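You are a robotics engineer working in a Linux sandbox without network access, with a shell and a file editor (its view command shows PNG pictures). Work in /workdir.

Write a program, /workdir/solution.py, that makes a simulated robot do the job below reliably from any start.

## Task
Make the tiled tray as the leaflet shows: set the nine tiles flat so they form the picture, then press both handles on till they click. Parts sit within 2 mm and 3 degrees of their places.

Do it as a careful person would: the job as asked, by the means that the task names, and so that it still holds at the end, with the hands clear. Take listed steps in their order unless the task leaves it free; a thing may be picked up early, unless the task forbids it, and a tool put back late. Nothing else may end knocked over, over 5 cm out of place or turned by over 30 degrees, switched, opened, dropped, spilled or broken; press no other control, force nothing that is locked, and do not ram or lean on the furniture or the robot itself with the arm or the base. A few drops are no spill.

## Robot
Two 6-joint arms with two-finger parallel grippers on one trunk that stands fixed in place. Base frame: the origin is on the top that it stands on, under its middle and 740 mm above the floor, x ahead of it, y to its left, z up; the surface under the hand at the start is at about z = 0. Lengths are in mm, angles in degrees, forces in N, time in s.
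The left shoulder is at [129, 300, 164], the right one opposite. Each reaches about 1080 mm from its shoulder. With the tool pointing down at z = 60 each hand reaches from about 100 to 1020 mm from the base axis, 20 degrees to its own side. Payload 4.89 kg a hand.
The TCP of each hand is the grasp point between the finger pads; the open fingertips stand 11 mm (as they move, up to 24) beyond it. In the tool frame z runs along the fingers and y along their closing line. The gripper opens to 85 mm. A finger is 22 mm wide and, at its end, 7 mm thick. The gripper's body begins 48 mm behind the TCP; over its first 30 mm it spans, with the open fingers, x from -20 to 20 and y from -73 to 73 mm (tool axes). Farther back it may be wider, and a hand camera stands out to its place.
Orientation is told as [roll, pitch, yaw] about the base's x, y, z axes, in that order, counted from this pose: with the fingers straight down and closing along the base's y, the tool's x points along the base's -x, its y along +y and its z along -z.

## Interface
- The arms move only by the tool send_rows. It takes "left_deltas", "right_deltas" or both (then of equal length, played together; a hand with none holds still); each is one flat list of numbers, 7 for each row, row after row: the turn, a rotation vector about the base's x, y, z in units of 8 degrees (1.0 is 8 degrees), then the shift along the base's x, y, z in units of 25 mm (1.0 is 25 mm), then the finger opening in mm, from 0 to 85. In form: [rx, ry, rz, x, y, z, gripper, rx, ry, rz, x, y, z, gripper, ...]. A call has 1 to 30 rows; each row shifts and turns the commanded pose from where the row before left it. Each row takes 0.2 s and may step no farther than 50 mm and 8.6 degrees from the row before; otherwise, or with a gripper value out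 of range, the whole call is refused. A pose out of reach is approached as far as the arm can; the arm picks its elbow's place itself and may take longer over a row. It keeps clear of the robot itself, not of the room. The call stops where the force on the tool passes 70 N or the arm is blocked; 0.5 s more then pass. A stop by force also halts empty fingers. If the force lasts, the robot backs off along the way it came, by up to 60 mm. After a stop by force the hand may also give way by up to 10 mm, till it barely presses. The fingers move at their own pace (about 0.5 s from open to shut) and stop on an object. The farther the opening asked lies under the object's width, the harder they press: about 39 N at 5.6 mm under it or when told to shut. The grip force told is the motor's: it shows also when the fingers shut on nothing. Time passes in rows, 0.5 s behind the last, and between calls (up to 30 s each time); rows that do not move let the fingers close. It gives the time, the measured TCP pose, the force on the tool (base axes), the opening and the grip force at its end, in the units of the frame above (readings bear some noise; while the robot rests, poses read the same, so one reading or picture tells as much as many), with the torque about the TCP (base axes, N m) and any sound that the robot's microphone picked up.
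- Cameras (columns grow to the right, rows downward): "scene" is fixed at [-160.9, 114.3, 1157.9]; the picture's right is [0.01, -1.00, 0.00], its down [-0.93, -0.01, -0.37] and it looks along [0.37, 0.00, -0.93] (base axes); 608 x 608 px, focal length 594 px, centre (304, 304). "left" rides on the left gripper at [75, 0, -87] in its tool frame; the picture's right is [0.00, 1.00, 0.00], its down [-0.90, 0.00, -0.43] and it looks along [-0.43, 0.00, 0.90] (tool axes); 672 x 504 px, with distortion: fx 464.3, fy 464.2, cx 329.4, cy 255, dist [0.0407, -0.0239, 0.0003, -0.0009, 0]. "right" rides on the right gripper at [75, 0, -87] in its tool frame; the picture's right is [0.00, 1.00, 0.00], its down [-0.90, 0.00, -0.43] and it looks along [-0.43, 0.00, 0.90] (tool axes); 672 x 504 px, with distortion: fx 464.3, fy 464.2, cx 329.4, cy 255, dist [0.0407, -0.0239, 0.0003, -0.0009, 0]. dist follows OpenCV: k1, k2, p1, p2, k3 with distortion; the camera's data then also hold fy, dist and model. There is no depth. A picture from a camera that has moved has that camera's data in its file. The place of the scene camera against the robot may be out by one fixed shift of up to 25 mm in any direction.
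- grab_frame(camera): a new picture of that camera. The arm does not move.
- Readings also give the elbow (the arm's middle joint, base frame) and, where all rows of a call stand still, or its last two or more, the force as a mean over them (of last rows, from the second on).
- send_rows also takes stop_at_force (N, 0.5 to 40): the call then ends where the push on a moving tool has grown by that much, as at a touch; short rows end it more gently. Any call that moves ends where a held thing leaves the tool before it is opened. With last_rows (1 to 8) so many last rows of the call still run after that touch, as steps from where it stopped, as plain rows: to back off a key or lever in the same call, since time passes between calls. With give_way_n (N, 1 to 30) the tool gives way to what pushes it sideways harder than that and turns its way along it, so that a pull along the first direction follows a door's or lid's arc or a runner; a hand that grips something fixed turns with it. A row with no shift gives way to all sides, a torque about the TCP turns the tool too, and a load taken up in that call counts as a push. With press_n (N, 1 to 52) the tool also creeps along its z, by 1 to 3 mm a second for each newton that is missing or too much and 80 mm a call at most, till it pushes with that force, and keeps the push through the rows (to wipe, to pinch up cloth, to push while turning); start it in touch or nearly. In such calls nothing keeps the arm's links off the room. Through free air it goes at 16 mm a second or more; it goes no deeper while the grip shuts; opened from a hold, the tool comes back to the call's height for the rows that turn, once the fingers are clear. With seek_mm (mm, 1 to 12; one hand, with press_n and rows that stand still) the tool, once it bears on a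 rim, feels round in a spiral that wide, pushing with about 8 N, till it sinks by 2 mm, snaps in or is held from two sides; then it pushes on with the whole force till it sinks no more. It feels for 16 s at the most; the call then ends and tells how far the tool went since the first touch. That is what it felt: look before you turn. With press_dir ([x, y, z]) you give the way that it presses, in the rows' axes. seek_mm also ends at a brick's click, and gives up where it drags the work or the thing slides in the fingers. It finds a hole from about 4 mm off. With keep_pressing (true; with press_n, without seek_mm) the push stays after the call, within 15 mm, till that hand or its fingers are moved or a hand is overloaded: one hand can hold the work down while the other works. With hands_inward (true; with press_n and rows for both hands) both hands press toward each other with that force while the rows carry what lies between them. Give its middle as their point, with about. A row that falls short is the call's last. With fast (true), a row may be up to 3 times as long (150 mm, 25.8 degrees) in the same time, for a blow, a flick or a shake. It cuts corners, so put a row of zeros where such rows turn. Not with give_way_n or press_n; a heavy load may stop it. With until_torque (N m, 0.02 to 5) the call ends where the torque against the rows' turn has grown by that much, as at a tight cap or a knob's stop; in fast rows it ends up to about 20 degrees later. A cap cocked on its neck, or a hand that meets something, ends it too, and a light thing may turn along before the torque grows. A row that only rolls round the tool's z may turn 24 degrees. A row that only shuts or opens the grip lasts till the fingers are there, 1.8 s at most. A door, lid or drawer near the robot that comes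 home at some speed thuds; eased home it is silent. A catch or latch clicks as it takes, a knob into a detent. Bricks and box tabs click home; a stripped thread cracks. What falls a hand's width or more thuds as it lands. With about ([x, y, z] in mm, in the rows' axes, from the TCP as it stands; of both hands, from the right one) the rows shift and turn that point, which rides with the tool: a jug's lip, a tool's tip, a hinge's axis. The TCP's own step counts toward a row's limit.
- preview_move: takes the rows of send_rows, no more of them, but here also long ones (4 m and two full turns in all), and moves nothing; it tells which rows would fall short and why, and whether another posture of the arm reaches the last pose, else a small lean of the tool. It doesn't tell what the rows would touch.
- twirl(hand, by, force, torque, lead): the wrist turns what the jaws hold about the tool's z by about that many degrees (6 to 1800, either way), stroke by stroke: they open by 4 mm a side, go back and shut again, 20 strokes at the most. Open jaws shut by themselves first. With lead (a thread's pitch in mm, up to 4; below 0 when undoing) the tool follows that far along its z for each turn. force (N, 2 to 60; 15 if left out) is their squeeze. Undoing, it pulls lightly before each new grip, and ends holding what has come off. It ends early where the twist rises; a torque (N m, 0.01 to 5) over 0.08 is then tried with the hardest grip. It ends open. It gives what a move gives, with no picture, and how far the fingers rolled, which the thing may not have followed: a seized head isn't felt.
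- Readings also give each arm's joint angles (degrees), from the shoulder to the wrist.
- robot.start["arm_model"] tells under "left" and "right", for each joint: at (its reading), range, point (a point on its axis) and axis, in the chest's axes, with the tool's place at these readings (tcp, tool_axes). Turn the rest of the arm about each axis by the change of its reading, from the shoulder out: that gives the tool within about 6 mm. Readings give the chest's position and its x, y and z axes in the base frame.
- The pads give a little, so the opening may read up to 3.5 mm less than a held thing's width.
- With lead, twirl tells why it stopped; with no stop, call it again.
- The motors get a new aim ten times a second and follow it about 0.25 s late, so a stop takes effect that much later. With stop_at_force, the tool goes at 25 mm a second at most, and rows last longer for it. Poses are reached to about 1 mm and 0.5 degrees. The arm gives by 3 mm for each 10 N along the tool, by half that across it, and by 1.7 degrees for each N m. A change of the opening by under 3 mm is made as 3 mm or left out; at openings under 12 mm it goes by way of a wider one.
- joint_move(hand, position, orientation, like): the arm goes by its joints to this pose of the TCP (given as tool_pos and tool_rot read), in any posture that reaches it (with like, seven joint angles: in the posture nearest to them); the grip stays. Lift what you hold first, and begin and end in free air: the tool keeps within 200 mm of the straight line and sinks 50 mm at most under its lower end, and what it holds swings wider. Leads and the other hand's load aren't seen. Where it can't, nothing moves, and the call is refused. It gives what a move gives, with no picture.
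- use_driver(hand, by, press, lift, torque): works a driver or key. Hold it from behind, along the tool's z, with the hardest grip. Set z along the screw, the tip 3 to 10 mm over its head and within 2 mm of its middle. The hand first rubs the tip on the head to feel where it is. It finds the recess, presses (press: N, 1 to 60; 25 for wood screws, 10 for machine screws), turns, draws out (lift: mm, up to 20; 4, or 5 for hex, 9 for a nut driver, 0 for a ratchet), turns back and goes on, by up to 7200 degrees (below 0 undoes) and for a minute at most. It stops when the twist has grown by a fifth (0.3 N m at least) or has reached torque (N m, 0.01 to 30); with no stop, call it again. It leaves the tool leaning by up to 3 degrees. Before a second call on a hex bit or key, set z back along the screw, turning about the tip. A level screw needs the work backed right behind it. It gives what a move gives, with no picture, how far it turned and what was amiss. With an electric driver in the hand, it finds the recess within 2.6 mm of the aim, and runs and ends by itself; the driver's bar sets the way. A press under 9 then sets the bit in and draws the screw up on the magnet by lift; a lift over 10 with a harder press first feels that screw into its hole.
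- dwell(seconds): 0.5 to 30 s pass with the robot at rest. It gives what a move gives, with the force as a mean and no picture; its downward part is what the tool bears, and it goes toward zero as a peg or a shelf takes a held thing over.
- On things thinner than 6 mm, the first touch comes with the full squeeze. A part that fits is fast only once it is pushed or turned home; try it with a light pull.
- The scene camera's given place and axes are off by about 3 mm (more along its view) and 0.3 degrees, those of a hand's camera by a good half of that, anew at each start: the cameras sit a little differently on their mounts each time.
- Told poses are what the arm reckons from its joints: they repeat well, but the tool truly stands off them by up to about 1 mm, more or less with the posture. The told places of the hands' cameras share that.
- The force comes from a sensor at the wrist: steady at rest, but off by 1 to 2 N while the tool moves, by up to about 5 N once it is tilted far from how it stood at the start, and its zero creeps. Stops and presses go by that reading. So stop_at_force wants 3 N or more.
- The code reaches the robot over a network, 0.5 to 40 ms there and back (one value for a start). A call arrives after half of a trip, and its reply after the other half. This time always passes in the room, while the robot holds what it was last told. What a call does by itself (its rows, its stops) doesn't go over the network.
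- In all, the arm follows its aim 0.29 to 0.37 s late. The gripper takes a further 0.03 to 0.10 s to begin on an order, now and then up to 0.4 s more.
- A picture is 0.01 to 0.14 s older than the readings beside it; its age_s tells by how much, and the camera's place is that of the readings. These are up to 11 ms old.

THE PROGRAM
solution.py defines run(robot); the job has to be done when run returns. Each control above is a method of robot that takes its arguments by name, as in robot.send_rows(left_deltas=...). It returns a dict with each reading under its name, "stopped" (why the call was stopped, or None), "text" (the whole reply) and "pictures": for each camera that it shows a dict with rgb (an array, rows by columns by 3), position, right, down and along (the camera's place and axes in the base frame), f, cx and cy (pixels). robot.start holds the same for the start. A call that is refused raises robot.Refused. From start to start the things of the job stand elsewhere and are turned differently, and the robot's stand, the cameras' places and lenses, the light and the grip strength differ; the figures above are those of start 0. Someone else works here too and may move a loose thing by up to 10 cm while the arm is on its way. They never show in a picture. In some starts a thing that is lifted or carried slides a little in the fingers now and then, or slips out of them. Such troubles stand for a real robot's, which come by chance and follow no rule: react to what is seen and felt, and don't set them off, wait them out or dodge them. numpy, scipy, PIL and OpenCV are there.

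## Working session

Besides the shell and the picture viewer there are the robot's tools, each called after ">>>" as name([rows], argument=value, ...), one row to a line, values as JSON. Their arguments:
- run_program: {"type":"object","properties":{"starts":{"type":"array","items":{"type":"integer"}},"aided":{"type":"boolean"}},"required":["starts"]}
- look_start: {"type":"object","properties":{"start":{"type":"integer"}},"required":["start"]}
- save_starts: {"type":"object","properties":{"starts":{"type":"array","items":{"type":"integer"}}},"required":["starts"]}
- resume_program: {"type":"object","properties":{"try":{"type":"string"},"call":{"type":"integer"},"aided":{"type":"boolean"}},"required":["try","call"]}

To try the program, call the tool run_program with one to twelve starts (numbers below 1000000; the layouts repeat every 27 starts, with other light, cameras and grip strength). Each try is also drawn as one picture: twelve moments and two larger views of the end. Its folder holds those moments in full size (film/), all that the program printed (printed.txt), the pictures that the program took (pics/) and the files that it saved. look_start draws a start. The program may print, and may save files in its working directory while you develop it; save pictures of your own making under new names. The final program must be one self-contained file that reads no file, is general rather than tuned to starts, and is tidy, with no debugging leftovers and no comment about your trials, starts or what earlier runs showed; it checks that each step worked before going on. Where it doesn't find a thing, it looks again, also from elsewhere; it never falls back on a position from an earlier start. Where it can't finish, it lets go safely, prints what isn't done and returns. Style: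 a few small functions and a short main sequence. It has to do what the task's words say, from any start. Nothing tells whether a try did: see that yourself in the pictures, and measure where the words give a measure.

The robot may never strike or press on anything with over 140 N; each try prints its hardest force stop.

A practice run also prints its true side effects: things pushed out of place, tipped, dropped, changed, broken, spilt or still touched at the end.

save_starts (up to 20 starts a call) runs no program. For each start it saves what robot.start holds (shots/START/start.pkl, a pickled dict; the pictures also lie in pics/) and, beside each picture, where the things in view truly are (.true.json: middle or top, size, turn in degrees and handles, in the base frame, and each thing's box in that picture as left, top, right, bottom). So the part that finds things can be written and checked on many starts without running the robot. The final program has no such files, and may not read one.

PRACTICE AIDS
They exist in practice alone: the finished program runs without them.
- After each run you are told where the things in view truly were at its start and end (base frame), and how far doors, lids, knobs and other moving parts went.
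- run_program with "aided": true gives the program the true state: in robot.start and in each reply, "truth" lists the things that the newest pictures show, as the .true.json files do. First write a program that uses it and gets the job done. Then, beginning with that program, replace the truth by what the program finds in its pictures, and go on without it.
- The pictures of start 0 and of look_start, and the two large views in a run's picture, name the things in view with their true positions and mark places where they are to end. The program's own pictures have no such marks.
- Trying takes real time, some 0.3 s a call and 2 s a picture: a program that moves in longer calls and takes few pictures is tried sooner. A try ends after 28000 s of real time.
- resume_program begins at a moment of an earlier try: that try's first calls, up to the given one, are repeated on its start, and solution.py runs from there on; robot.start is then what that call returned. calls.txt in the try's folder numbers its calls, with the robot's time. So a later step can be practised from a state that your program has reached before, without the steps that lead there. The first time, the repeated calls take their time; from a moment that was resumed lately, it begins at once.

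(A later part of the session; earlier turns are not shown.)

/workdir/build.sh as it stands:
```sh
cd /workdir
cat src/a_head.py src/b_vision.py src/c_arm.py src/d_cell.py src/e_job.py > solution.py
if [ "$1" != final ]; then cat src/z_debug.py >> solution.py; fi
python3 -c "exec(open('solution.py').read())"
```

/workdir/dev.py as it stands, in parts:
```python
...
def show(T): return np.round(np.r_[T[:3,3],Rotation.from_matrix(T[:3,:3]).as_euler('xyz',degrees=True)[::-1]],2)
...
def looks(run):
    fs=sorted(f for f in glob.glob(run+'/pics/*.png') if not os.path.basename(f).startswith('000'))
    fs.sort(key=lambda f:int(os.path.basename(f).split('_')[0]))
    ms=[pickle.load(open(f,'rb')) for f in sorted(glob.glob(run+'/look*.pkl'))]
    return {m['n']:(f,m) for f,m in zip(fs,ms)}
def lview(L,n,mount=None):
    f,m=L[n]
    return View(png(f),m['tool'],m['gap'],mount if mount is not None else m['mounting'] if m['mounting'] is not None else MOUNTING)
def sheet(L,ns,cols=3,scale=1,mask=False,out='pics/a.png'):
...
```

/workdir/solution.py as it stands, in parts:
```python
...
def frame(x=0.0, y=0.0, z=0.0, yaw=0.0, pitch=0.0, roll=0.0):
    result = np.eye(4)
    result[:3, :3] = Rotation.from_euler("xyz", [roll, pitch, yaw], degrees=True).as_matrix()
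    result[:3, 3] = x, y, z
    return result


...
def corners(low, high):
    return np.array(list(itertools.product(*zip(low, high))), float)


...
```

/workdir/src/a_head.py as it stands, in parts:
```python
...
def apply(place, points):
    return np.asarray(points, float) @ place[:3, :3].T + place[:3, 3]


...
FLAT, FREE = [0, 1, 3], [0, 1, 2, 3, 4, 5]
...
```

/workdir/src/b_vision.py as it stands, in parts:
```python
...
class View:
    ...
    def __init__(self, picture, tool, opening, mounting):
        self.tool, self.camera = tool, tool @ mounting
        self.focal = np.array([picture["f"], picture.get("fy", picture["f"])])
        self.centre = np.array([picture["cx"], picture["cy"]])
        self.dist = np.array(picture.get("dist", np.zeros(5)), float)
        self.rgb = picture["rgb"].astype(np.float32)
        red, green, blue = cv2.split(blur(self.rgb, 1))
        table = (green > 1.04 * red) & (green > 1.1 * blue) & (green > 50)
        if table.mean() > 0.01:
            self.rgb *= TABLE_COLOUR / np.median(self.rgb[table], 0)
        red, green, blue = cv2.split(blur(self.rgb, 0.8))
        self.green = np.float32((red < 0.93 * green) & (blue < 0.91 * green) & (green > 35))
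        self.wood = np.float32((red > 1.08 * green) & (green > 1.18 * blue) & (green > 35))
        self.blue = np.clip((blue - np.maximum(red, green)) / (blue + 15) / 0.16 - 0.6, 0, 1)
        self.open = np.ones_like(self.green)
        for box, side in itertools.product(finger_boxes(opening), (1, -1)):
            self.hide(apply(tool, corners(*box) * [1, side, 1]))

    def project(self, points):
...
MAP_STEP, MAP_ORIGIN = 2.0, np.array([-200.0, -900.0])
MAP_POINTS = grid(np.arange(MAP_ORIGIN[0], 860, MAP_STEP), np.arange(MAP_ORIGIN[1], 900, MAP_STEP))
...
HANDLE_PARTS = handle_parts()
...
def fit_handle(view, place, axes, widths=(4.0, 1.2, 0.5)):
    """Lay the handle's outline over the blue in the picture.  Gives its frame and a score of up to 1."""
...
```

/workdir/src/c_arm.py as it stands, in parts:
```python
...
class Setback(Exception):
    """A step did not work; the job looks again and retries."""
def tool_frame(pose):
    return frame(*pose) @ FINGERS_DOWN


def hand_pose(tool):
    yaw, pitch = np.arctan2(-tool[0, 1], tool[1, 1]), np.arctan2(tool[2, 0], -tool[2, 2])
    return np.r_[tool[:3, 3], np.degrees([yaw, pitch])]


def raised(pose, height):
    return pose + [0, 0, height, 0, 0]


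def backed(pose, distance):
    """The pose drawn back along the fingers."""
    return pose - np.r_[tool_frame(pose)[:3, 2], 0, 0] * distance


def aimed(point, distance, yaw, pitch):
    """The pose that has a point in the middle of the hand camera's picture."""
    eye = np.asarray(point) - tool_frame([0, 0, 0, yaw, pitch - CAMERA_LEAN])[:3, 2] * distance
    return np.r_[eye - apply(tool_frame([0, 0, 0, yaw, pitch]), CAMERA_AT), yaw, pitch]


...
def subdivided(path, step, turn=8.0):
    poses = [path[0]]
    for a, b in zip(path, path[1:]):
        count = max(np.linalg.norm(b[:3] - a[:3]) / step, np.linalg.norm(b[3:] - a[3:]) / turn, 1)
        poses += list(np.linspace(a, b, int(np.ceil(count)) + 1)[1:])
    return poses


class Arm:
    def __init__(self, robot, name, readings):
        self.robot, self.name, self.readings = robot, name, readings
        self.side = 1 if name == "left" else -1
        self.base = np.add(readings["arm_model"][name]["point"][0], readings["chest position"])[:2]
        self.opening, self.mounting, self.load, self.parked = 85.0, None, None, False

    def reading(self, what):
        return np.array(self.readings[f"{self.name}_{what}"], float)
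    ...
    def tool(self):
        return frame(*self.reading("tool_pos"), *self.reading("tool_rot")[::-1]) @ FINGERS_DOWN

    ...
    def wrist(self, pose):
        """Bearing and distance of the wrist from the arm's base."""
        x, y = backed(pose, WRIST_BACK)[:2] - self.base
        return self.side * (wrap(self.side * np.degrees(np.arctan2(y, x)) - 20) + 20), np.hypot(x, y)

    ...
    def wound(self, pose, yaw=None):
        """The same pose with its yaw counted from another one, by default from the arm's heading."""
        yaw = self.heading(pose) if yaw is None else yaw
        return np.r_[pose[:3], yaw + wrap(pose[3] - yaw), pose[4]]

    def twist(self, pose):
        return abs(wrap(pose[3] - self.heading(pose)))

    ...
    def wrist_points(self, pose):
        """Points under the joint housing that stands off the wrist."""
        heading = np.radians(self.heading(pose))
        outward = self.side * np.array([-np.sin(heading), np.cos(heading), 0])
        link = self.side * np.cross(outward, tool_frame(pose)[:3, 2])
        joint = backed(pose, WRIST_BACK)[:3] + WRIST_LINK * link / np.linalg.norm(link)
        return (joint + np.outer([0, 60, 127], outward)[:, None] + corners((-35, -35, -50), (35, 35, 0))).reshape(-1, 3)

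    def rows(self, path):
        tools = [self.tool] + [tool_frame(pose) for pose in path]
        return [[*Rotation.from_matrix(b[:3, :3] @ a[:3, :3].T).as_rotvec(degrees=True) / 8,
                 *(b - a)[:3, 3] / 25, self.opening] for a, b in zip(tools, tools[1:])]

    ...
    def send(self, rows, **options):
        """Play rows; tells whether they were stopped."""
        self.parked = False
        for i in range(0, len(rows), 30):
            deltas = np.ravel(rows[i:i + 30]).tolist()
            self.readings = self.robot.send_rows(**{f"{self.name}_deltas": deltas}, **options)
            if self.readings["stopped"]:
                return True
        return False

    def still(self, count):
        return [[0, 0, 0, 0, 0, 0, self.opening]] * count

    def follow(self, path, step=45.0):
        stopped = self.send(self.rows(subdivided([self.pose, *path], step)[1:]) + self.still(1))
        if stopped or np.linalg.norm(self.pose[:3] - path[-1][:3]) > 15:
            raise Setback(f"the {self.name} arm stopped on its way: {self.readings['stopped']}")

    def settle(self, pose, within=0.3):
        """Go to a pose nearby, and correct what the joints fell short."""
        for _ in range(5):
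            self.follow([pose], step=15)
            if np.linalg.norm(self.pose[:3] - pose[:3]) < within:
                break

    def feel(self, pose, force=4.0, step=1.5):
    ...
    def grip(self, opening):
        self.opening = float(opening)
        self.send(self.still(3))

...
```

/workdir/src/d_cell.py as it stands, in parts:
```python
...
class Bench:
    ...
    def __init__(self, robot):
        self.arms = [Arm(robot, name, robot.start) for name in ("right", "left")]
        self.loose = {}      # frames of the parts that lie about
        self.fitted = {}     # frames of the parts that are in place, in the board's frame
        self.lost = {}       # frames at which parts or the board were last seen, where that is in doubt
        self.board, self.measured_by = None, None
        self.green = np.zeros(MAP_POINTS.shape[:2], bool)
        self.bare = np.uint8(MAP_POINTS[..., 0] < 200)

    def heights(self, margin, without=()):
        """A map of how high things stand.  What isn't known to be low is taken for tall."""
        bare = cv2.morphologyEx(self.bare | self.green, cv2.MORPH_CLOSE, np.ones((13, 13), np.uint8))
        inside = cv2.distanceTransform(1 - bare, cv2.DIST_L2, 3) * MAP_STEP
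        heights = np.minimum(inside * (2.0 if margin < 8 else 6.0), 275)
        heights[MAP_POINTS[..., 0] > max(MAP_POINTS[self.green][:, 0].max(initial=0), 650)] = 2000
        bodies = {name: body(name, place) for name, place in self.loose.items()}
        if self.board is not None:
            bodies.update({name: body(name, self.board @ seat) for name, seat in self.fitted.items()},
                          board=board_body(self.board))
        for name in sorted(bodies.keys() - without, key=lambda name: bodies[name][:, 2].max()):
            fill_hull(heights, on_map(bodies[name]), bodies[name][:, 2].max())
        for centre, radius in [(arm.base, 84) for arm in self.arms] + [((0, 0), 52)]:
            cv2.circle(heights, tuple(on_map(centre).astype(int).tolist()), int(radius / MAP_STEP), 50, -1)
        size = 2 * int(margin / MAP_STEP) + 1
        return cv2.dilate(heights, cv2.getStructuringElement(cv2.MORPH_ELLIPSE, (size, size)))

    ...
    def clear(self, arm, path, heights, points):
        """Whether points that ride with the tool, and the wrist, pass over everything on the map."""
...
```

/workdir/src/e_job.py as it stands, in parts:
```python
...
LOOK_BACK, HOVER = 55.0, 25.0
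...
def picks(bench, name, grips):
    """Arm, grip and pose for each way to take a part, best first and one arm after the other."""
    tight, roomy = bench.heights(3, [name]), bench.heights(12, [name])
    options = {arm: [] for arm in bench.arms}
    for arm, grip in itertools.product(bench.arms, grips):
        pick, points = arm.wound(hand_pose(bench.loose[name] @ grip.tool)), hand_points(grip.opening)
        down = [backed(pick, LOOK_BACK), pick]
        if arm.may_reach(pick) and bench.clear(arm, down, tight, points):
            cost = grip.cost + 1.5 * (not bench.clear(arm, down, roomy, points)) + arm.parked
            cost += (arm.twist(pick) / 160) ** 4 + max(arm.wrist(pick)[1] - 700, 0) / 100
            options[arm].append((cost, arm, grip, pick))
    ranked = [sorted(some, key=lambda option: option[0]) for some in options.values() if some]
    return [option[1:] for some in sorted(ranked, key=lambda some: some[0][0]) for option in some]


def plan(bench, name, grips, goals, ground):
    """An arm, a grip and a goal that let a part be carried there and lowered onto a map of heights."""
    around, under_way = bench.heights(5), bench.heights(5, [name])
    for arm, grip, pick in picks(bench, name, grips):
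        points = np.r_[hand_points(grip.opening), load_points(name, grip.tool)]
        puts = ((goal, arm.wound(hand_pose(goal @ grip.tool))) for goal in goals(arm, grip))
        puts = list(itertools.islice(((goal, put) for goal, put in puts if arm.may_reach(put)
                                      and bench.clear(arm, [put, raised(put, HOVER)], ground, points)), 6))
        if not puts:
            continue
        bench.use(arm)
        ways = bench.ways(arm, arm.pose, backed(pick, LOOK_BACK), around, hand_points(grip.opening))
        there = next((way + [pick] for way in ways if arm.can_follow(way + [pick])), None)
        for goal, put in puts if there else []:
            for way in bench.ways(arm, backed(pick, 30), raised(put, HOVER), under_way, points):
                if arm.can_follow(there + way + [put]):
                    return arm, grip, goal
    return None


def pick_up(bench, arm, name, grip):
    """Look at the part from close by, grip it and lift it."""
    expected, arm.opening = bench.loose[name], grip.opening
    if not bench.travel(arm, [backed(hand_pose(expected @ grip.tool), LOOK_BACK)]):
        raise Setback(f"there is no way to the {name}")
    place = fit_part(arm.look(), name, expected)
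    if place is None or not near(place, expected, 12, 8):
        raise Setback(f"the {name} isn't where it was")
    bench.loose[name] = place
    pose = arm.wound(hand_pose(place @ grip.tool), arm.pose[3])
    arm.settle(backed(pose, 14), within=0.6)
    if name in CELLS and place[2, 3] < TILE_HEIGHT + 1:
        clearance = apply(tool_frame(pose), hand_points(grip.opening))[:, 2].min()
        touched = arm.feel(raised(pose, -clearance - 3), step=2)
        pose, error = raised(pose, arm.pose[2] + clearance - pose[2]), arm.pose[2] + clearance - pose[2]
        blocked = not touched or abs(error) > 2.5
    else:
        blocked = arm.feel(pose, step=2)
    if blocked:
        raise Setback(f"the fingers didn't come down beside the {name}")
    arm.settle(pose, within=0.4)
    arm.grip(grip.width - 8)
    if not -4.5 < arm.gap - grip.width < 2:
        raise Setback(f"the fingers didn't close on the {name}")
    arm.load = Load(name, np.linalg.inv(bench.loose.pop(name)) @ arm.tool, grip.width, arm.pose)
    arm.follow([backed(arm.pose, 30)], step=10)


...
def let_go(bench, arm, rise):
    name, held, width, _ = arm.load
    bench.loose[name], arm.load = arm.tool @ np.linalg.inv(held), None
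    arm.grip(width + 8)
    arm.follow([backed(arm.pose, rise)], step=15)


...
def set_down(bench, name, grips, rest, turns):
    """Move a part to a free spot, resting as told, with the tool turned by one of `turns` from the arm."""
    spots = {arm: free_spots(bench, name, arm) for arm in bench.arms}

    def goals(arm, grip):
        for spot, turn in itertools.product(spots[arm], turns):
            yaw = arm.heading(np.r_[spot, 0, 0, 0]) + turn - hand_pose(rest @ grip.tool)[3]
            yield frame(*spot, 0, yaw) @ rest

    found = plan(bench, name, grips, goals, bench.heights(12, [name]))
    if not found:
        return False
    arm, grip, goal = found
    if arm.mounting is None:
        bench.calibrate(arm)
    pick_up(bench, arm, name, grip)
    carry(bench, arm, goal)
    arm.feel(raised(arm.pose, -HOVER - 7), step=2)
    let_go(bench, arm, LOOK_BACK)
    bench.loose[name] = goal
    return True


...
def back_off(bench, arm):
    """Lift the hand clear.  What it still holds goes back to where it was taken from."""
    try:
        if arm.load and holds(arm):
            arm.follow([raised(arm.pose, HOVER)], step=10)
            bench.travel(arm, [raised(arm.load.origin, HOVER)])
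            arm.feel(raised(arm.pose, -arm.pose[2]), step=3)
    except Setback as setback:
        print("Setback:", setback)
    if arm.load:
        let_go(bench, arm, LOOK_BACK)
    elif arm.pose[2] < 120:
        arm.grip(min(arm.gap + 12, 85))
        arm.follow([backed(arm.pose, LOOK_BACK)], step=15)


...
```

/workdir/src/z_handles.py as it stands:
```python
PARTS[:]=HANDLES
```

```bash
cd /workdir && python3 - <<'E'
import re
def sub(f,a,b,n=1):
    s=open(f).read(); assert s.count(a)>=1,(f,a); open(f,'w').write(s.replace(a,b) if n==0 else s.replace(a,b,n))
B,C,D,J='src/b_vision.py','src/c_arm.py','src/d_cell.py','src/e_job.py'
sub(B,"np.clip((blue - np.maximum(red, green)) / (blue + 15) / 0.16 - 0.6, 0, 1)","np.clip(((blue - red) / (blue + red + 20) - 0.06) / 0.12, 0, 1)")
# arm: lag
sub(C,"""        self.opening, self.mounting, self.load, self.parked = 85.0, None, None, False
""","""        self.opening, self.mounting, self.load, self.parked = 85.0, None, None, False
        self.lag = np.zeros(3)      # how far the joints' friction keeps the hand from its commanded place
""")
sub(C,"""        tools = [self.tool] + [tool_frame(pose) for pose in path]
""","""        tools = [frame(*self.lag) @ self.tool] + [tool_frame(pose) for pose in path]
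""")
sub(C,"""        self.parked = False
        for i in range(0, len(rows), 30):""","""        self.parked, self.lag = False, np.zeros(3)
        for i in range(0, len(rows), 30):""")
sub(C,'''    def follow(self, path, step=45.0):
        stopped = self.send(self.rows(subdivided([self.pose, *path], step)[1:]) + self.still(1))
        if stopped or np.linalg.norm(self.pose[:3] - path[-1][:3]) > 15:
            raise Setback(f"the {self.name} arm stopped on its way: {self.readings['stopped']}")

    def settle(self, pose, within=0.3):
        """Go to a pose nearby, and correct what the joints fell short."""
        for _ in range(5):
            self.follow([pose], step=15)
            if np.linalg.norm(self.pose[:3] - pose[:3]) < within:
                break
''','''    def follow(self, path, step=45.0, within=15.0):
        stopped = self.send(self.rows(subdivided([self.pose, *path], step)[1:]) + self.still(1))
        short = path[-1][:3] - self.pose[:3]
        if stopped or np.linalg.norm(short) > within:
            raise Setback(f"the {self.name} arm stopped on its way: {self.readings['stopped']}")
        self.lag = np.clip(short, -1, 1) / 2

    def settle(self, pose):
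        """Go exactly to a pose nearby."""
        self.follow([pose], step=15)
        if np.linalg.norm(self.pose[:3] - pose[:3]) > 0.7:
            self.follow([pose], step=15, within=1.6)

    def withdraw(self, distance):
        self.follow(way_back(self.pose, distance), step=15)
''')
sub(C,'''def aimed(''','''def way_back(pose, distance):
    """A path back along the fingers.  A hand that lies flat first goes level, out from under a handle's bar."""
    if pose[4] > 60:
        pose = np.r_[backed(pose, 25)[:2], pose[2:]]
    return [pose, backed(pose, distance)]


def aimed(''')
sub(C,"corners((-35, -35, -50), (35, 35, 0))","corners((-55, -55, -55), (55, 55, 0))")
sub(D,"""        inside = cv2.distanceTransform(1 - bare, cv2.DIST_L2, 3) * MAP_STEP
        heights = np.minimum(inside * (2.0 if margin < 8 else 6.0), 275)
""","""        x = np.float32(MAP_POINTS[..., 0])
        inside = x - np.maximum.accumulate(np.where(bare, x, x.min()), axis=1)
        heights = np.float32(np.interp(inside * (1 if margin < 8 else 3), [0, 30, 36, 100], [0, 84, 190, 275]))
""")
sub(D,"heights[MAP_POINTS[..., 0] > max(MAP_POINTS[self.green][:, 0].max(initial=0), 650)] = 2000","heights[x > x[self.green].max(initial=650)] = 2000")
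sub(D,'''"""A map of how high things stand.  What isn't known to be low is taken for tall."""''','''"""A map of how high things stand.  What isn't known to be low is taken to rise like the leaflet."""''')
sub(D,"""        self.board, self.measured_by = None, None
        self.green""","""        self.tried = []      # the poses in which parts were to be gripped
        self.board, self.measured_by = None, None
        self.green""")
sub(J,"""            cost += (arm.twist(pick) / 160) ** 4 + max(arm.wrist(pick)[1] - 700, 0) / 100
""","""            cost += (arm.twist(pick) / 160) ** 4 + np.interp(arm.wrist(pick)[1], [235, 330, 700, 900], [3, 0, 0, 2])
            cost += 3 * sum(np.linalg.norm(pose - pick) < 12 for pose in bench.tried)
""")
sub(J,"""    expected, arm.opening = bench.loose[name], grip.opening
""","""    expected, arm.opening = bench.loose[name], grip.opening
    bench.tried.append(arm.wound(hand_pose(expected @ grip.tool)))
""")
sub(J,"arm.settle(backed(pose, 14), within=0.6)","arm.settle(backed(pose, 14))")
sub(J,"arm.settle(pose, within=0.4)","arm.settle(pose)")
sub(J,"bench.clear(arm, [put, raised(put, HOVER)], ground, points)","bench.clear(arm, [raised(put, HOVER), put, *way_back(put, 30)], ground, points)")
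sub(J,"    arm.follow([backed(arm.pose, rise)], step=15)","    arm.withdraw(rise)")
sub(J,"        arm.follow([backed(arm.pose, LOOK_BACK)], step=15)","        arm.withdraw(LOOK_BACK)")
sub(J,"""    let_go(bench, arm, LOOK_BACK)
    bench.loose[name] = goal""","""    let_go(bench, arm, 30)
    bench.loose[name] = goal""")
E
sh build.sh && cat src/z_handles.py >> solution.py && grep -n "within" solution.py
```

```text
682:    def follow(self, path, step=45.0, within=15.0):
685:        if stopped or np.linalg.norm(short) > within:
693:            self.follow([pose], step=15, within=1.6)
```

>>> run_program(starts=[0,12])

```text
start 0: the program ran to its end; ended at 306 s after 226 calls; force stops 0; side effects: none; picture: runs/015_start0/film.png
truly, at the start (base frame, mm): oak board middle [337.0, -23.0, 12.0], turned 179.0 degrees; sun tile middle [260.0, -336.0, 5.0], turned -121.0 degrees; flag tile middle [441.0, 246.0, 5.0], turned 43.0 degrees; swallow tile middle [313.0, 134.0, 5.0], turned 76.0 degrees; foresail tile middle [122.0, -108.0, 5.0], turned 29.0 degrees; mainsail tile middle [147.0, 169.0, 5.0], turned 3.0 degrees; lighthouse tile middle [157.0, 70.0, 5.0], turned -75.0 degrees; sardine tile middle [277.0, -188.0, 5.0], turned 95.0 degrees; hull tile middle [264.0, -478.0, 5.0], turned -86.0 degrees; wave tile middle [267.0, 440.0, 5.0], turned -18.0 degrees; tray handle middle [322.0, 303.0, 8.0], turned -66.0 degrees; tray handle middle [172.0, -326.0, 8.0], turned -1.0 degrees; grout box middle [692.0, 457.0, 85.0], turned -86.0 degrees; leaflet middle [605.0, -83.0, 133.0], turned -81.0 degrees
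truly, at the end (base frame, mm): oak board middle [337.0, -23.0, 12.0], turned 179.0 degrees; sun tile middle [260.0, -336.0, 5.0], turned -121.0 degrees; flag tile middle [441.0, 246.0, 5.0], turned 43.0 degrees; foresail tile middle [122.0, -108.0, 5.0], turned 29.0 degrees; mainsail tile middle [147.0, 169.0, 5.0], turned 3.0 degrees; lighthouse tile middle [157.0, 70.0, 5.0], turned -75.0 degrees; sardine tile middle [277.0, -188.0, 5.0], turned 95.0 degrees; hull tile middle [264.0, -478.0, 5.0], turned -86.0 degrees; wave tile middle [267.0, 440.0, 5.0], turned -18.0 degrees; tray handle middle [322.0, 303.0, 8.0], turned -66.0 degrees; tray handle middle [400.0, -241.0, 8.0], turned -53.0 degrees; leaflet middle [605.0, -83.0, 133.0], turned -81.0 degrees; cork sheet box middle [642.0, -503.0, 20.0], turned -94.0 degrees; felt pad box middle [642.0, -511.0, 55.0], turned -100.0 degrees
[-0.04 -0.06 -0.93  0.04 -0.5  -0.  ] 0.97
  picked first handle gap 14.0 dz [-0.42  1.16 -0.84]
plan first handle: none previews 28 looks 15 t 133.7 cpu 43
plan first handle: left pick [ 391.16 -228.55   25.46 -142.34   -0.  ] put [ 408.84 -251.45   25.46   37.66   -0.  ] previews 30 looks 15 t 133.7 cpu 43
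    fit first handle look 16 [ 2.19 -0.09 -1.34  0.03 -0.41 -0.  ] 0.90
  picked first handle gap 14.0 dz [0.02 0.87 0.33]
plan first handle: none previews 32 looks 16 t 162.0 cpu 43
plan first handle: left pick [ 408.84 -251.45   25.46 -142.34    0.  ] put [ 391.16 -228.55   25.46   37.66    0.  ] previews 34 looks 16 t 162.0 cpu 44
    fit first handle look 17 [-2.25  0.04  0.54  0.01 -0.19 -0.  ] 0.96
  picked first handle gap 14.0 dz [-0.09  0.56  0.24]
plan first handle: none previews 44 looks 17 t 189.3 cpu 44
plan first handle: left pick [ 391.16 -228.55   25.46   37.66   -0.  ] put [ 391.16 -228.55   25.46   37.66   -0.  ] previews 46 looks 17 t 189.3 cpu 45
    fit first handle look 18 [ 0.45  0.    0.03  0.01 -0.19 -0.  ] 0.97
  picked first handle gap 14.0 dz [-0.27 -0.2  -0.66]
plan first handle: none previews 56 looks 18 t 209.4 cpu 45
plan first handle: left pick [ 386.25 -232.34   27.49 -142.34   15.  ] put [ 386.25 -232.34   27.49 -142.34   15.  ] previews 58 looks 18 t 209.4 cpu 46
    fit first handle look 19 [ 1.6  -0.03 -0.41 -0.    0.01 -0.  ] 0.96
  picked first handle gap 14.5 dz [-0.34  0.89 -0.39]
plan first handle: none previews 68 looks 19 t 233.1 cpu 46
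plan first handle: left pick [ 386.25 -232.34   27.49   37.66  -15.  ] put [ 386.25 -232.34   27.49   37.66  -15.  ] previews 70 looks 19 t 233.1 cpu 47
    fit first handle look 20 [-0.79 -0.03 -0.45  0.02 -0.33 -0.  ] 0.97
  picked first handle gap 14.0 dz [0.26 0.46 0.62]
plan first handle: none previews 80 looks 20 t 257.7 cpu 47
plan first handle: left pick [ 408.58 -215.11   25.46   37.66   -0.  ] put [ 408.58 -215.11   25.46   37.66   -0.  ] previews 82 looks 20 t 257.7 cpu 48
    fit first handle look 21 [ 1.09  0.05  0.65  0.01 -0.11 -0.  ] 0.97
  picked first handle gap 14.0 dz [-0.49  0.73 -0.24]
plan first handle: none previews 92 looks 21 t 276.7 cpu 48
plan first handle: left pick [ 408.58 -215.11   25.46 -142.34    0.  ] put [ 391.42 -264.89   25.46   37.66    0.  ] previews 94 looks 21 t 276.7 cpu 49
    fit first handle look 22 [ 1.97  0.    0.02  0.   -0.03 -0.  ] 0.87
  picked first handle gap 14.0 dz [0.62 0.76 0.17]
Not done: first handle, second handle.

start 12: the program ran to its end; ended at 299 s after 167 calls; force stops 0; side effects: none; picture: runs/015_start12/film.png
truly, at the start (base frame, mm): oak board middle [329.0, 193.0, 12.0], turned -93.0 degrees; sun tile middle [282.0, -14.0, 5.0], turned -151.0 degrees; flag tile middle [228.0, 418.0, 5.0], turned 26.0 degrees; swallow tile middle [444.0, 517.0, 5.0], turned 133.0 degrees; foresail tile middle [159.0, 118.0, 5.0], turned -98.0 degrees; mainsail tile middle [108.0, 29.0, 5.0], turned 167.0 degrees; lighthouse tile middle [242.0, 574.0, 5.0], turned 102.0 degrees; sardine tile middle [273.0, -324.0, 5.0], turned 134.0 degrees; hull tile middle [367.0, -148.0, 5.0], turned 81.0 degrees; wave tile middle [364.0, 382.0, 5.0], turned 36.0 degrees; tray handle middle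 [179.0, 506.0, 21.0], turned -76.0 degrees; tray handle middle [101.0, -83.0, 8.0], turned -8.0 degrees; felt pad box middle [642.0, -311.0, 55.0], turned -100.0 degrees; cork sheet box middle [642.0, -303.0, 20.0], turned -94.0 degrees; grout box middle [692.0, 657.0, 85.0], turned -86.0 degrees; leaflet middle [613.0, 136.0, 133.0], turned -96.0 degrees
truly, at the end (base frame, mm): oak board middle [330.0, 200.0, 12.0], turned -93.0 degrees; sun tile middle [282.0, -14.0, 5.0], turned -151.0 degrees; foresail tile middle [159.0, 118.0, 5.0], turned -98.0 degrees; mainsail tile middle [108.0, 29.0, 5.0], turned 167.0 degrees; sardine tile middle [273.0, -324.0, 5.0], turned 134.0 degrees; hull tile middle [367.0, -148.0, 5.0], turned 81.0 degrees; wave tile middle [364.0, 382.0, 5.0], turned 36.0 degrees; tray handle middle [328.0, 53.0, 8.0], turned 84.0 degrees; tray handle middle [101.0, -83.0, 8.0], turned -8.0 degrees; leaflet middle [613.0, 136.0, 133.0], turned -96.0 degrees
 40
Setback: no arm can take the first handle
survey: looks 28 board [328.67 193.4    0.   -91.88   0.     0.  ] missing []
   swallow [445.3  517.97  10.   133.58   0.     0.  ]
   flag [228.12 417.76  10.    26.2    0.     0.  ]
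   lighthouse [242.32 574.38  10.   102.37   0.     0.  ]
   wave [365.34 382.64  10.    35.45   0.     0.  ]
   sun [ 282.49  -13.75   10.   -150.72    0.      0.  ]
   hull [ 367.72 -148.6    10.     81.19    0.      0.  ]
   foresail [159.54 116.9   10.   -97.46   0.     0.  ]
   mainsail [108.24  27.99  10.   166.59   0.     0.  ]
   second handle [ 78.76 -79.83   9.91  82.01   0.    94.  ]
   first handle [330.64  74.24   9.91  -5.95   0.    94.  ]
plan first handle: none previews 41 looks 28 t 291.9 cpu 42
plan first handle: none previews 41 looks 28 t 291.9 cpu 42
Setback: no arm can take the first handle
survey: looks 29 board [328.67 193.4    0.   -91.88   0.     0.  ] missing []
   swallow [445.3  517.97  10.   133.58   0.     0.  ]
   flag [228.12 417.76  10.    26.2    0.     0.  ]
   lighthouse [242.32 574.38  10.   102.37   0.     0.  ]
   wave [365.34 382.64  10.    35.45   0.     0.  ]
   sun [ 282.43  -13.66   10.   -150.73    0.      0.  ]
   hull [ 367.72 -148.6    10.     81.19    0.      0.  ]
   foresail [159.54 116.9   10.   -97.46   0.     0.  ]
   mainsail [108.24  27.99  10.   166.59   0.     0.  ]
   second handle [ 78.76 -79.83   9.91  82.01   0.    94.  ]
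   first handle [330.61  74.33   9.91  -5.95   0.    94.  ]
plan first handle: none previews 42 looks 29 t 295.3 cpu 44
plan first handle: none previews 42 looks 29 t 295.3 cpu 45
Setback: no arm can take the first handle
survey: looks 30 board [328.67 193.4    0.   -91.88   0.     0.  ] missing []
   swallow [445.3  517.97  10.   133.58   0.     0.  ]
   flag [228.12 417.76  10.    26.2    0.     0.  ]
   lighthouse [242.32 574.38  10.   102.37   0.     0.  ]
   wave [365.34 382.64  10.    35.45   0.     0.  ]
   sun [ 282.45  -13.62   10.   -150.75    0.      0.  ]
   hull [ 367.72 -148.6    10.     81.19    0.      0.  ]
   foresail [159.54 116.9   10.   -97.46   0.     0.  ]
   mainsail [108.24  27.99  10.   166.59   0.     0.  ]
   second handle [ 78.76 -79.83   9.91  82.01   0.    94.  ]
   first handle [330.6   74.36   9.91  -5.87   0.    94.  ]
plan first handle: none previews 43 looks 30 t 299.2 cpu 47
plan first handle: none previews 43 looks 30 t 299.2 cpu 47
Setback: no arm can take the first handle
Not done: first handle, second handle.
```

```bash
cd /workdir; head -60 runs/015_start0/printed.txt | cut -c1-220; echo ------; grep -v "^   [a-z]" runs/015_start12/printed.txt | head -70 | cut -c1-220; ls runs/015_start0 runs/015_start12 | grep -v look
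```

```text
survey: looks 8 board [ 337.  -23.    0. -180.    0.    0.] missing []
   hull [ 265.46 -478.31   10.    -85.63    0.      0.  ]
   sun [ 261.51 -335.76   10.   -120.58    0.      0.  ]
   sardine [ 278.24 -187.14   10.     95.54    0.      0.  ]
   first handle [ 151.34 -326.08    9.91   89.06   -0.     94.  ]
   swallow [313.96 135.52  10.    75.81   0.     0.  ]
   foresail [ 122.98 -107.6    10.     29.34    0.      0.  ]
   wave [264.3  440.81  10.   -18.44   0.     0.  ]
   flag [441.67 247.49  10.    43.03   0.     0.  ]
   second handle [313.47 323.86   9.91  23.75   0.    94.  ]
   lighthouse [158.19  72.15  10.   -75.32   0.     0.  ]
   mainsail [148.09 170.46  10.     2.56   0.     0.  ]
plan first handle: none previews 10 looks 8 t 81.4 cpu 40
plan first handle: left pick [ 186.85 -320.46   27.49  -90.94  -15.  ] put [ 386.25 -232.34   27.49   37.66  -15.  ] previews 12 looks 8 t 81.4 cpu 41
calibrated left [-1.39  0.85 -3.56  0.03 -0.17  0.06] board [336.56 -23.44   0.   178.87   0.     0.  ]
    fit first handle look 15 [-0.04 -0.06 -0.93  0.04 -0.5  -0.  ] 0.97
  picked first handle gap 14.0 dz [-0.42  1.16 -0.84]
plan first handle: none previews 28 looks 15 t 133.7 cpu 43
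plan first handle: left pick [ 391.16 -228.55   25.46 -142.34   -0.  ] put [ 408.84 -251.45   25.46   37.66   -0.  ] previews 30 looks 15 t 133.7 cpu 43
    fit first handle look 16 [ 2.19 -0.09 -1.34  0.03 -0.41 -0.  ] 0.90
  picked first handle gap 14.0 dz [0.02 0.87 0.33]
plan first handle: none previews 32 looks 16 t 162.0 cpu 43
plan first handle: left pick [ 408.84 -251.45   25.46 -142.34    0.  ] put [ 391.16 -228.55   25.46   37.66    0.  ] previews 34 looks 16 t 162.0 cpu 44
    fit first handle look 17 [-2.25  0.04  0.54  0.01 -0.19 -0.  ] 0.96
  picked first handle gap 14.0 dz [-0.09  0.56  0.24]
plan first handle: none previews 44 looks 17 t 189.3 cpu 44
plan first handle: left pick [ 391.16 -228.55   25.46   37.66   -0.  ] put [ 391.16 -228.55   25.46   37.66   -0.  ] previews 46 looks 17 t 189.3 cpu 45
    fit first handle look 18 [ 0.45  0.    0.03  0.01 -0.19 -0.  ] 0.97
  picked first handle gap 14.0 dz [-0.27 -0.2  -0.66]
plan first handle: none previews 56 looks 18 t 209.4 cpu 45
plan first handle: left pick [ 386.25 -232.34   27.49 -142.34   15.  ] put [ 386.25 -232.34   27.49 -142.34   15.  ] previews 58 looks 18 t 209.4 cpu 46
    fit first handle look 19 [ 1.6  -0.03 -0.41 -0.    0.01 -0.  ] 0.96
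  picked first handle gap 14.5 dz [-0.34  0.89 -0.39]
plan first handle: none previews 68 looks 19 t 233.1 cpu 46
plan first handle: left pick [ 386.25 -232.34   27.49   37.66  -15.  ] put [ 386.25 -232.34   27.49   37.66  -15.  ] previews 70 looks 19 t 233.1 cpu 47
    fit first handle look 20 [-0.79 -0.03 -0.45  0.02 -0.33 -0.  ] 0.97
  picked first handle gap 14.0 dz [0.26 0.46 0.62]
plan first handle: none previews 80 looks 20 t 257.7 cpu 47
plan first handle: left pick [ 408.58 -215.11   25.46   37.66   -0.  ] put [ 408.58 -215.11   25.46   37.66   -0.  ] previews 82 looks 20 t 257.7 cpu 48
    fit first handle look 21 [ 1.09  0.05  0.65  0.01 -0.11 -0.  ] 0.97
  picked first handle gap 14.0 dz [-0.49  0.73 -0.24]
plan first handle: none previews 92 looks 21 t 276.7 cpu 48
plan first handle: left pick [ 408.58 -215.11   25.46 -142.34    0.  ] put [ 391.42 -264.89   25.46   37.66    0.  ] previews 94 looks 21 t 276.7 cpu 49
    fit first handle look 22 [ 1.97  0.    0.02  0.   -0.03 -0.  ] 0.87
  picked first handle gap 14.0 dz [0.62 0.76 0.17]
Not done: first handle, second handle.
------
survey: looks 9 board [329. 193.   0. -93.   0.   0.] missing []
plan first handle: none previews 12 looks 9 t 86.0 cpu 32
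plan first handle: left pick [195.28 509.71  51.22  13.98  45.  ] put [ 143.2   687.82   51.22 -172.62   45.  ] previews 14 looks 9 t 86.0 cpu 32
calibrated left [ 0.02 -0.82  1.77 -0.32  0.04  0.04] board [329.56 193.48   0.   -92.73   0.     0.  ]
    fit first handle look 16 [0.41 0.68 0.   0.27 0.   0.  ] 0.96
  picked first handle gap 14.1 dz [-0.44  0.26 -0.52]
plan first handle: left pick [ 160.    690.     50.46 -172.62    0.  ] put [324.47  86.6   64.46  -2.73   0.  ] previews 24 looks 16 t 141.0 cpu 33
    fit first handle look 17 [ 1.28 -0.71  0.   -0.24  0.    0.  ] 0.92
  picked first handle gap 14.1 dz [-0.23  0.27 -0.26]
    fit first handle look 18 None 0.78
Setback: the first handle has moved in the fingers
survey: looks 19 board [329.56 193.48   0.   -92.73   0.     0.  ] missing []
plan first handle: left pick [159.26 689.78  50.46   6.93   0.  ] put [324.47  86.6   64.46  -2.73   0.  ] previews 30 looks 19 t 179.0 cpu 35
  board by left [329.6  193.63   0.   -92.71   0.     0.  ] look 20
    fit first handle look 21 [ 0.45 -0.53  0.    0.    0.    0.  ] 0.97
  picked first handle gap 14.1 dz [ 0.38  0.34 -0.36]
    fit first handle look 22 [ 2.24  0.51  0.    0.19  0.   -0.  ] 0.84
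  aim board [ 0.26 -0.26 -0.08] held [  -1.86   -0.17   50.1   179.67    0.   -179.8 ]
  DOWN True [-0.13  0.07 10.2  -0.08 -0.1 ] [-0.1 -0.2  1. ] None
  PRESS 10 [-0.03 -0.03 10.1  -0.08 -0.2 ] [-2.2  2.1 10.3] [ 0.02  0.23 -0.02] {'left_mean force', "left joints allow a turn about the tool's z of", 'right_mean force'}
  PRESS 20 [-0.03 -0.13 10.1  -0.08 -0.2 ] [-4.6  2.8 20.3] [0.13 0.1  0.01] {'left_mean force', "left joints allow a turn about the tool's z of", 'right_mean force'}
  PRESS 30 [ 1.57  0.07 -3.3   0.02 -0.5 ] [ 0.8  2.8 20.1] [-0.01 -0.14  0.  ] {'left_mean force', "left joints allow a turn about the tool's z of", 'right_mean force'}
  PRESS 40 [  1.07  -0.33 -27.3    0.02  -0.3 ] [-5.7  4.  38.3] [0.12 0.23 0.  ] {'left_mean force', "left joints allow a turn about the tool's z of", 'right_mean force'}
  PRESS 50 [  1.07  -0.33 -27.4   -0.08  -0.3 ] [-7.9  5.5 49.7] [0.16 0.29 0.01] {'left_mean force', "left joints allow a turn about the tool's z of", 'right_mean force'}
Setback: the left arm stopped on its way: None
survey: looks 23 board [329.32 193.38   0.   -92.8    0.     0.  ] missing []
plan first handle: left pick [324.97  94.77  50.46  -2.84   0.  ] put [324.1   86.51  64.46 177.2    0.  ] previews 36 looks 23 t 233.3 cpu 38
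  board by left [329.81 193.37   0.   -92.79   0.     0.  ] look 24
    fit first handle look 25 [-4.45  0.85  0.    0.09  0.    0.  ] 0.84
  picked first handle gap 13.6 dz [-0.76  0.56  0.74]
    fit first handle look 26 [-0.94  0.56  0.01  0.03 -0.    0.  ] 0.84
  aim board [ 0.02 -1.13  0.91] held [   0.18    0.     51.19    0.21   -0.1  -179.3 ]
  DOWN False [-0.04 -0.16 -2.69  0.16  0.2 ] [ 0.4 -0.5  0.5] None
  PRESS 10 [-0.04 -0.26 -8.09  0.16  0.2 ] [-2.5 -1.4  9.3] [ 0.01 -0.16  0.02] {'left_mean force', "left joints allow a turn about the tool's z of", 'right_mean force'}
  PRESS 20 [-0.04 -0.36 -8.09  0.16  0.2 ] [-1.8 -0.3 19.5] [ 0.13 -0.05  0.01] {'left_mean force', "left joints allow a turn about the tool's z of", 'right_mean force'}
  PRESS 30 [  1.16  -1.56 -16.59   0.16   0.2 ] [-1.9 -2.3 24.1] [ 0.01 -0.03  0.01] {'left_mean force', "left joints allow a turn about the tool's z of", 'right_mean force'}
  PRESS 40 [  0.06   0.04 -28.39   0.16   0.  ] [-6.2  5.9 40. ] [0.29 0.15 0.  ] {'left_mean force', "left joints allow a turn about the tool's z of", 'right_mean force'}
  PRESS 50 [  0.06  -0.06 -28.39   0.16   0.  ] [-8.3  7.5 51.4] [0.34 0.25 0.02] {'left_mean force', "left joints allow a turn about the tool's z of", 'right_mean force'}
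Setback: the left arm stopped on its way: None
survey: looks 27 board [328.67 193.4    0.   -91.88   0.     0.  ] missing []
plan first handle: none previews 40 looks 27 t 288.4 cpu 40
plan first handle: none previews 40 looks 27 t 288.4 cpu 40
Setback: no arm can take the first handle
survey: looks 28 board [328.67 193.4    0.   -91.88   0.     0.  ] missing []
plan first handle: none previews 41 looks 28 t 291.9 cpu 42
plan first handle: none previews 41 looks 28 t 291.9 cpu 42
Setback: no arm can take the first handle
survey: looks 29 board [328.67 193.4    0.   -91.88   0.     0.  ] missing []
plan first handle: none previews 42 looks 29 t 295.3 cpu 44
plan first handle: none previews 42 looks 29 t 295.3 cpu 45
Setback: no arm can take the first handle
survey: looks 30 board [328.67 193.4    0.   -91.88   0.     0.  ] missing []
plan first handle: none previews 43 looks 30 t 299.2 cpu 47
plan first handle: none previews 43 looks 30 t 299.2 cpu 47
Setback: no arm can take the first handle
Not done: first handle, second handle.
runs/015_start0:
calls.txt
film
film.png
map008.png
pics
printed.txt
solution.py

runs/015_start12:
calls.txt
film
film.png
map009.png
map019.png
map023.png
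map027.png
map028.png
map029.png
map030.png
pics
printed.txt
solution.py
```

View /workdir/runs/015_start12/film.png

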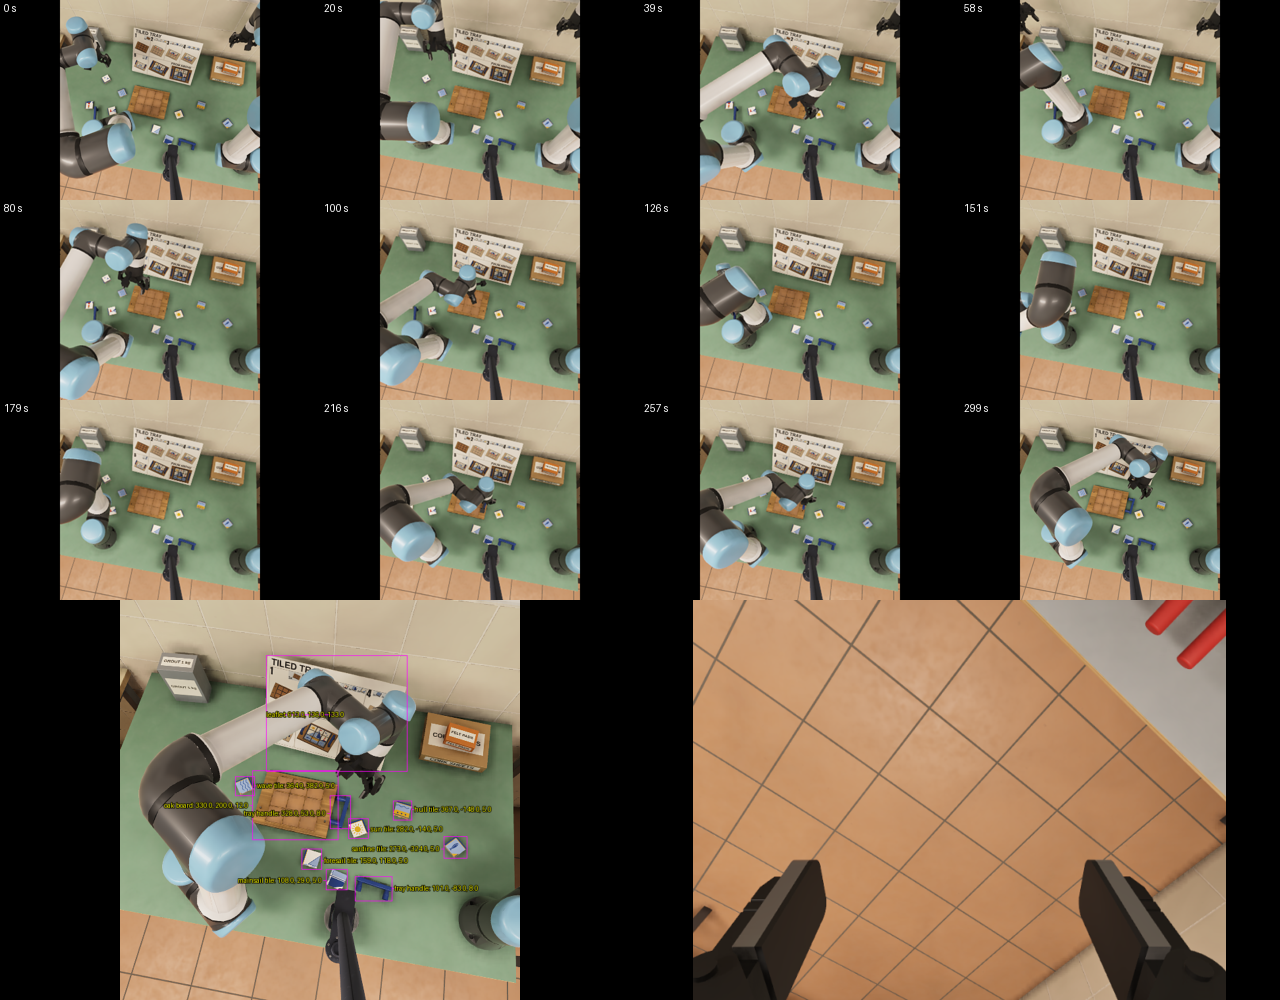

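```bash
cd /workdir && cat > t17.py <<'E'
exec(open('dev.py').read())
L=looks('runs/015_start12')
sheet(L,[17,18,22,23,25,26],cols=2,mask=True)
E
python3 t17.py
```

```text
(no output)
```

View /workdir/pics/a.png

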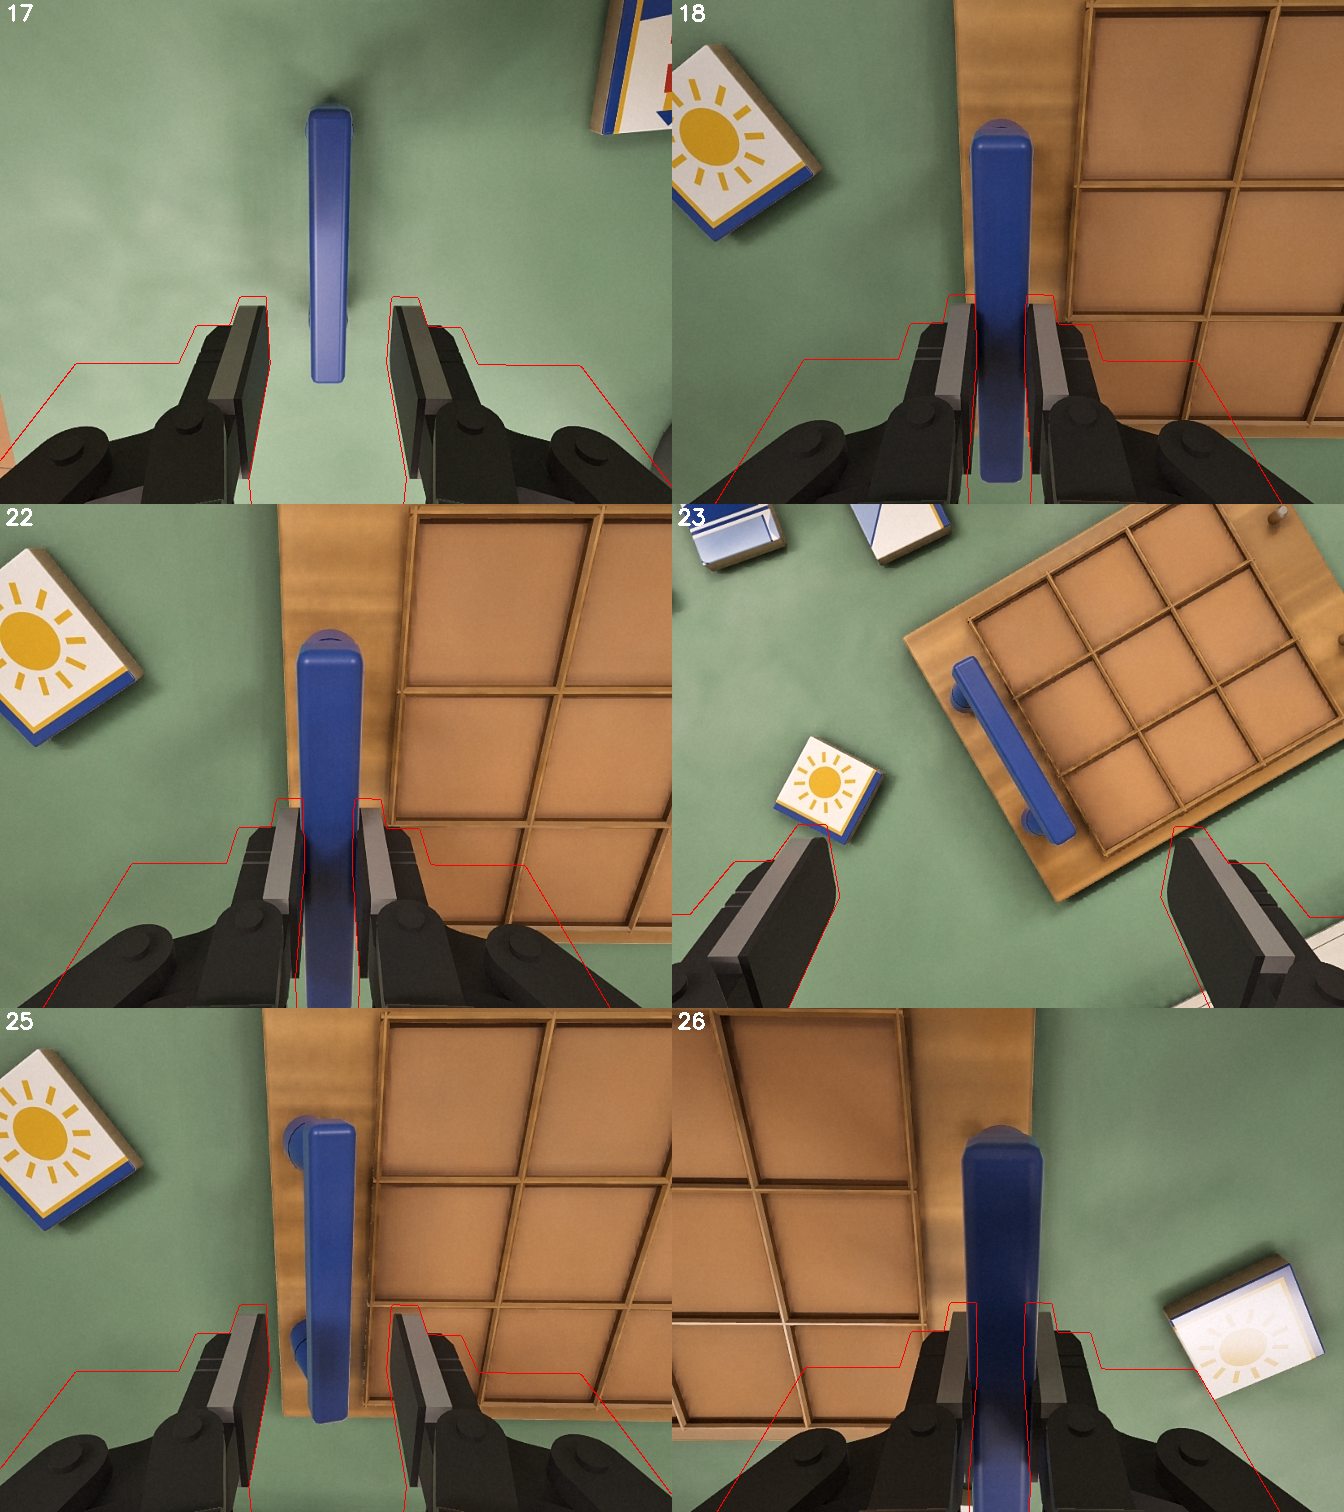

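```bash
cd /workdir && cat > t17.py <<'E'
exec(open('dev.py').read())
L=looks('runs/015_start12')
ims=[]
for n in 18,22,26:
    v=lview(L,n); held=L[n][1]['load'][1]; P=v.tool@np.linalg.inv(held)
    im=cv2.resize(np.uint8(np.clip(v.rgb[...,::-1],0,255)),None,fx=3,fy=3,interpolation=cv2.INTER_CUBIC)
    def draw(P,c):
        for part in HANDLE_PARTS:
            h=cv2.convexHull(np.int32((v.project(apply(P,part))*3+1)*16)); cv2.polylines(im,[h],True,c,1,shift=4)
    draw(P,(0,255,255))
    for ax in FLAT,[0,1,2,3],FREE:
        F,s=fit_handle(v,P,ax); print(n,ax,show(np.linalg.inv(P)@F),s)
        if ax==FLAT: draw(F,(0,0,255))
    m=cv2.resize(np.uint8(v.blue*255),None,fx=3,fy=3,interpolation=cv2.INTER_NEAREST)
    ims+= [im[300:,850:1150],np.dstack([m]*3)[300:,850:1150]]
cv2.imwrite('pics/a.png',np.hstack(ims))
E
python3 t17.py
```

```text
18 [0, 1, 3] [ 0.36  0.52  0.    0.11  0.   -0.  ] 0.7765278816223145
18 [0, 1, 2, 3] [  2.38   0.3  -11.74  -0.04  -0.     0.  ] 0.8819019794464111
18 [0, 1, 2, 3, 4, 5] [  4.04  -0.1  -13.93  -0.01  -3.83  -0.55] 0.8937874436378479
22 [0, 1, 3] [ 2.24  0.51  0.    0.19  0.   -0.  ] 0.8444954752922058
22 [0, 1, 2, 3] [ 3.24  0.44 -4.14  0.12  0.   -0.  ] 0.8649289608001709
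22 [0, 1, 2, 3, 4, 5] [ 3.89  0.11 -5.24  0.13 -1.89 -0.47] 0.8681942224502563
26 [0, 1, 3] [-0.94  0.56  0.01  0.03 -0.    0.  ] 0.8437125086784363
26 [0, 1, 2, 3] [ 1.41  0.22 13.02  0.31 -0.    0.  ] 0.9242457747459412
26 [0, 1, 2, 3, 4, 5] [-0.16 -0.19 15.66  0.64  4.59 -0.22] 0.9351660013198853
```

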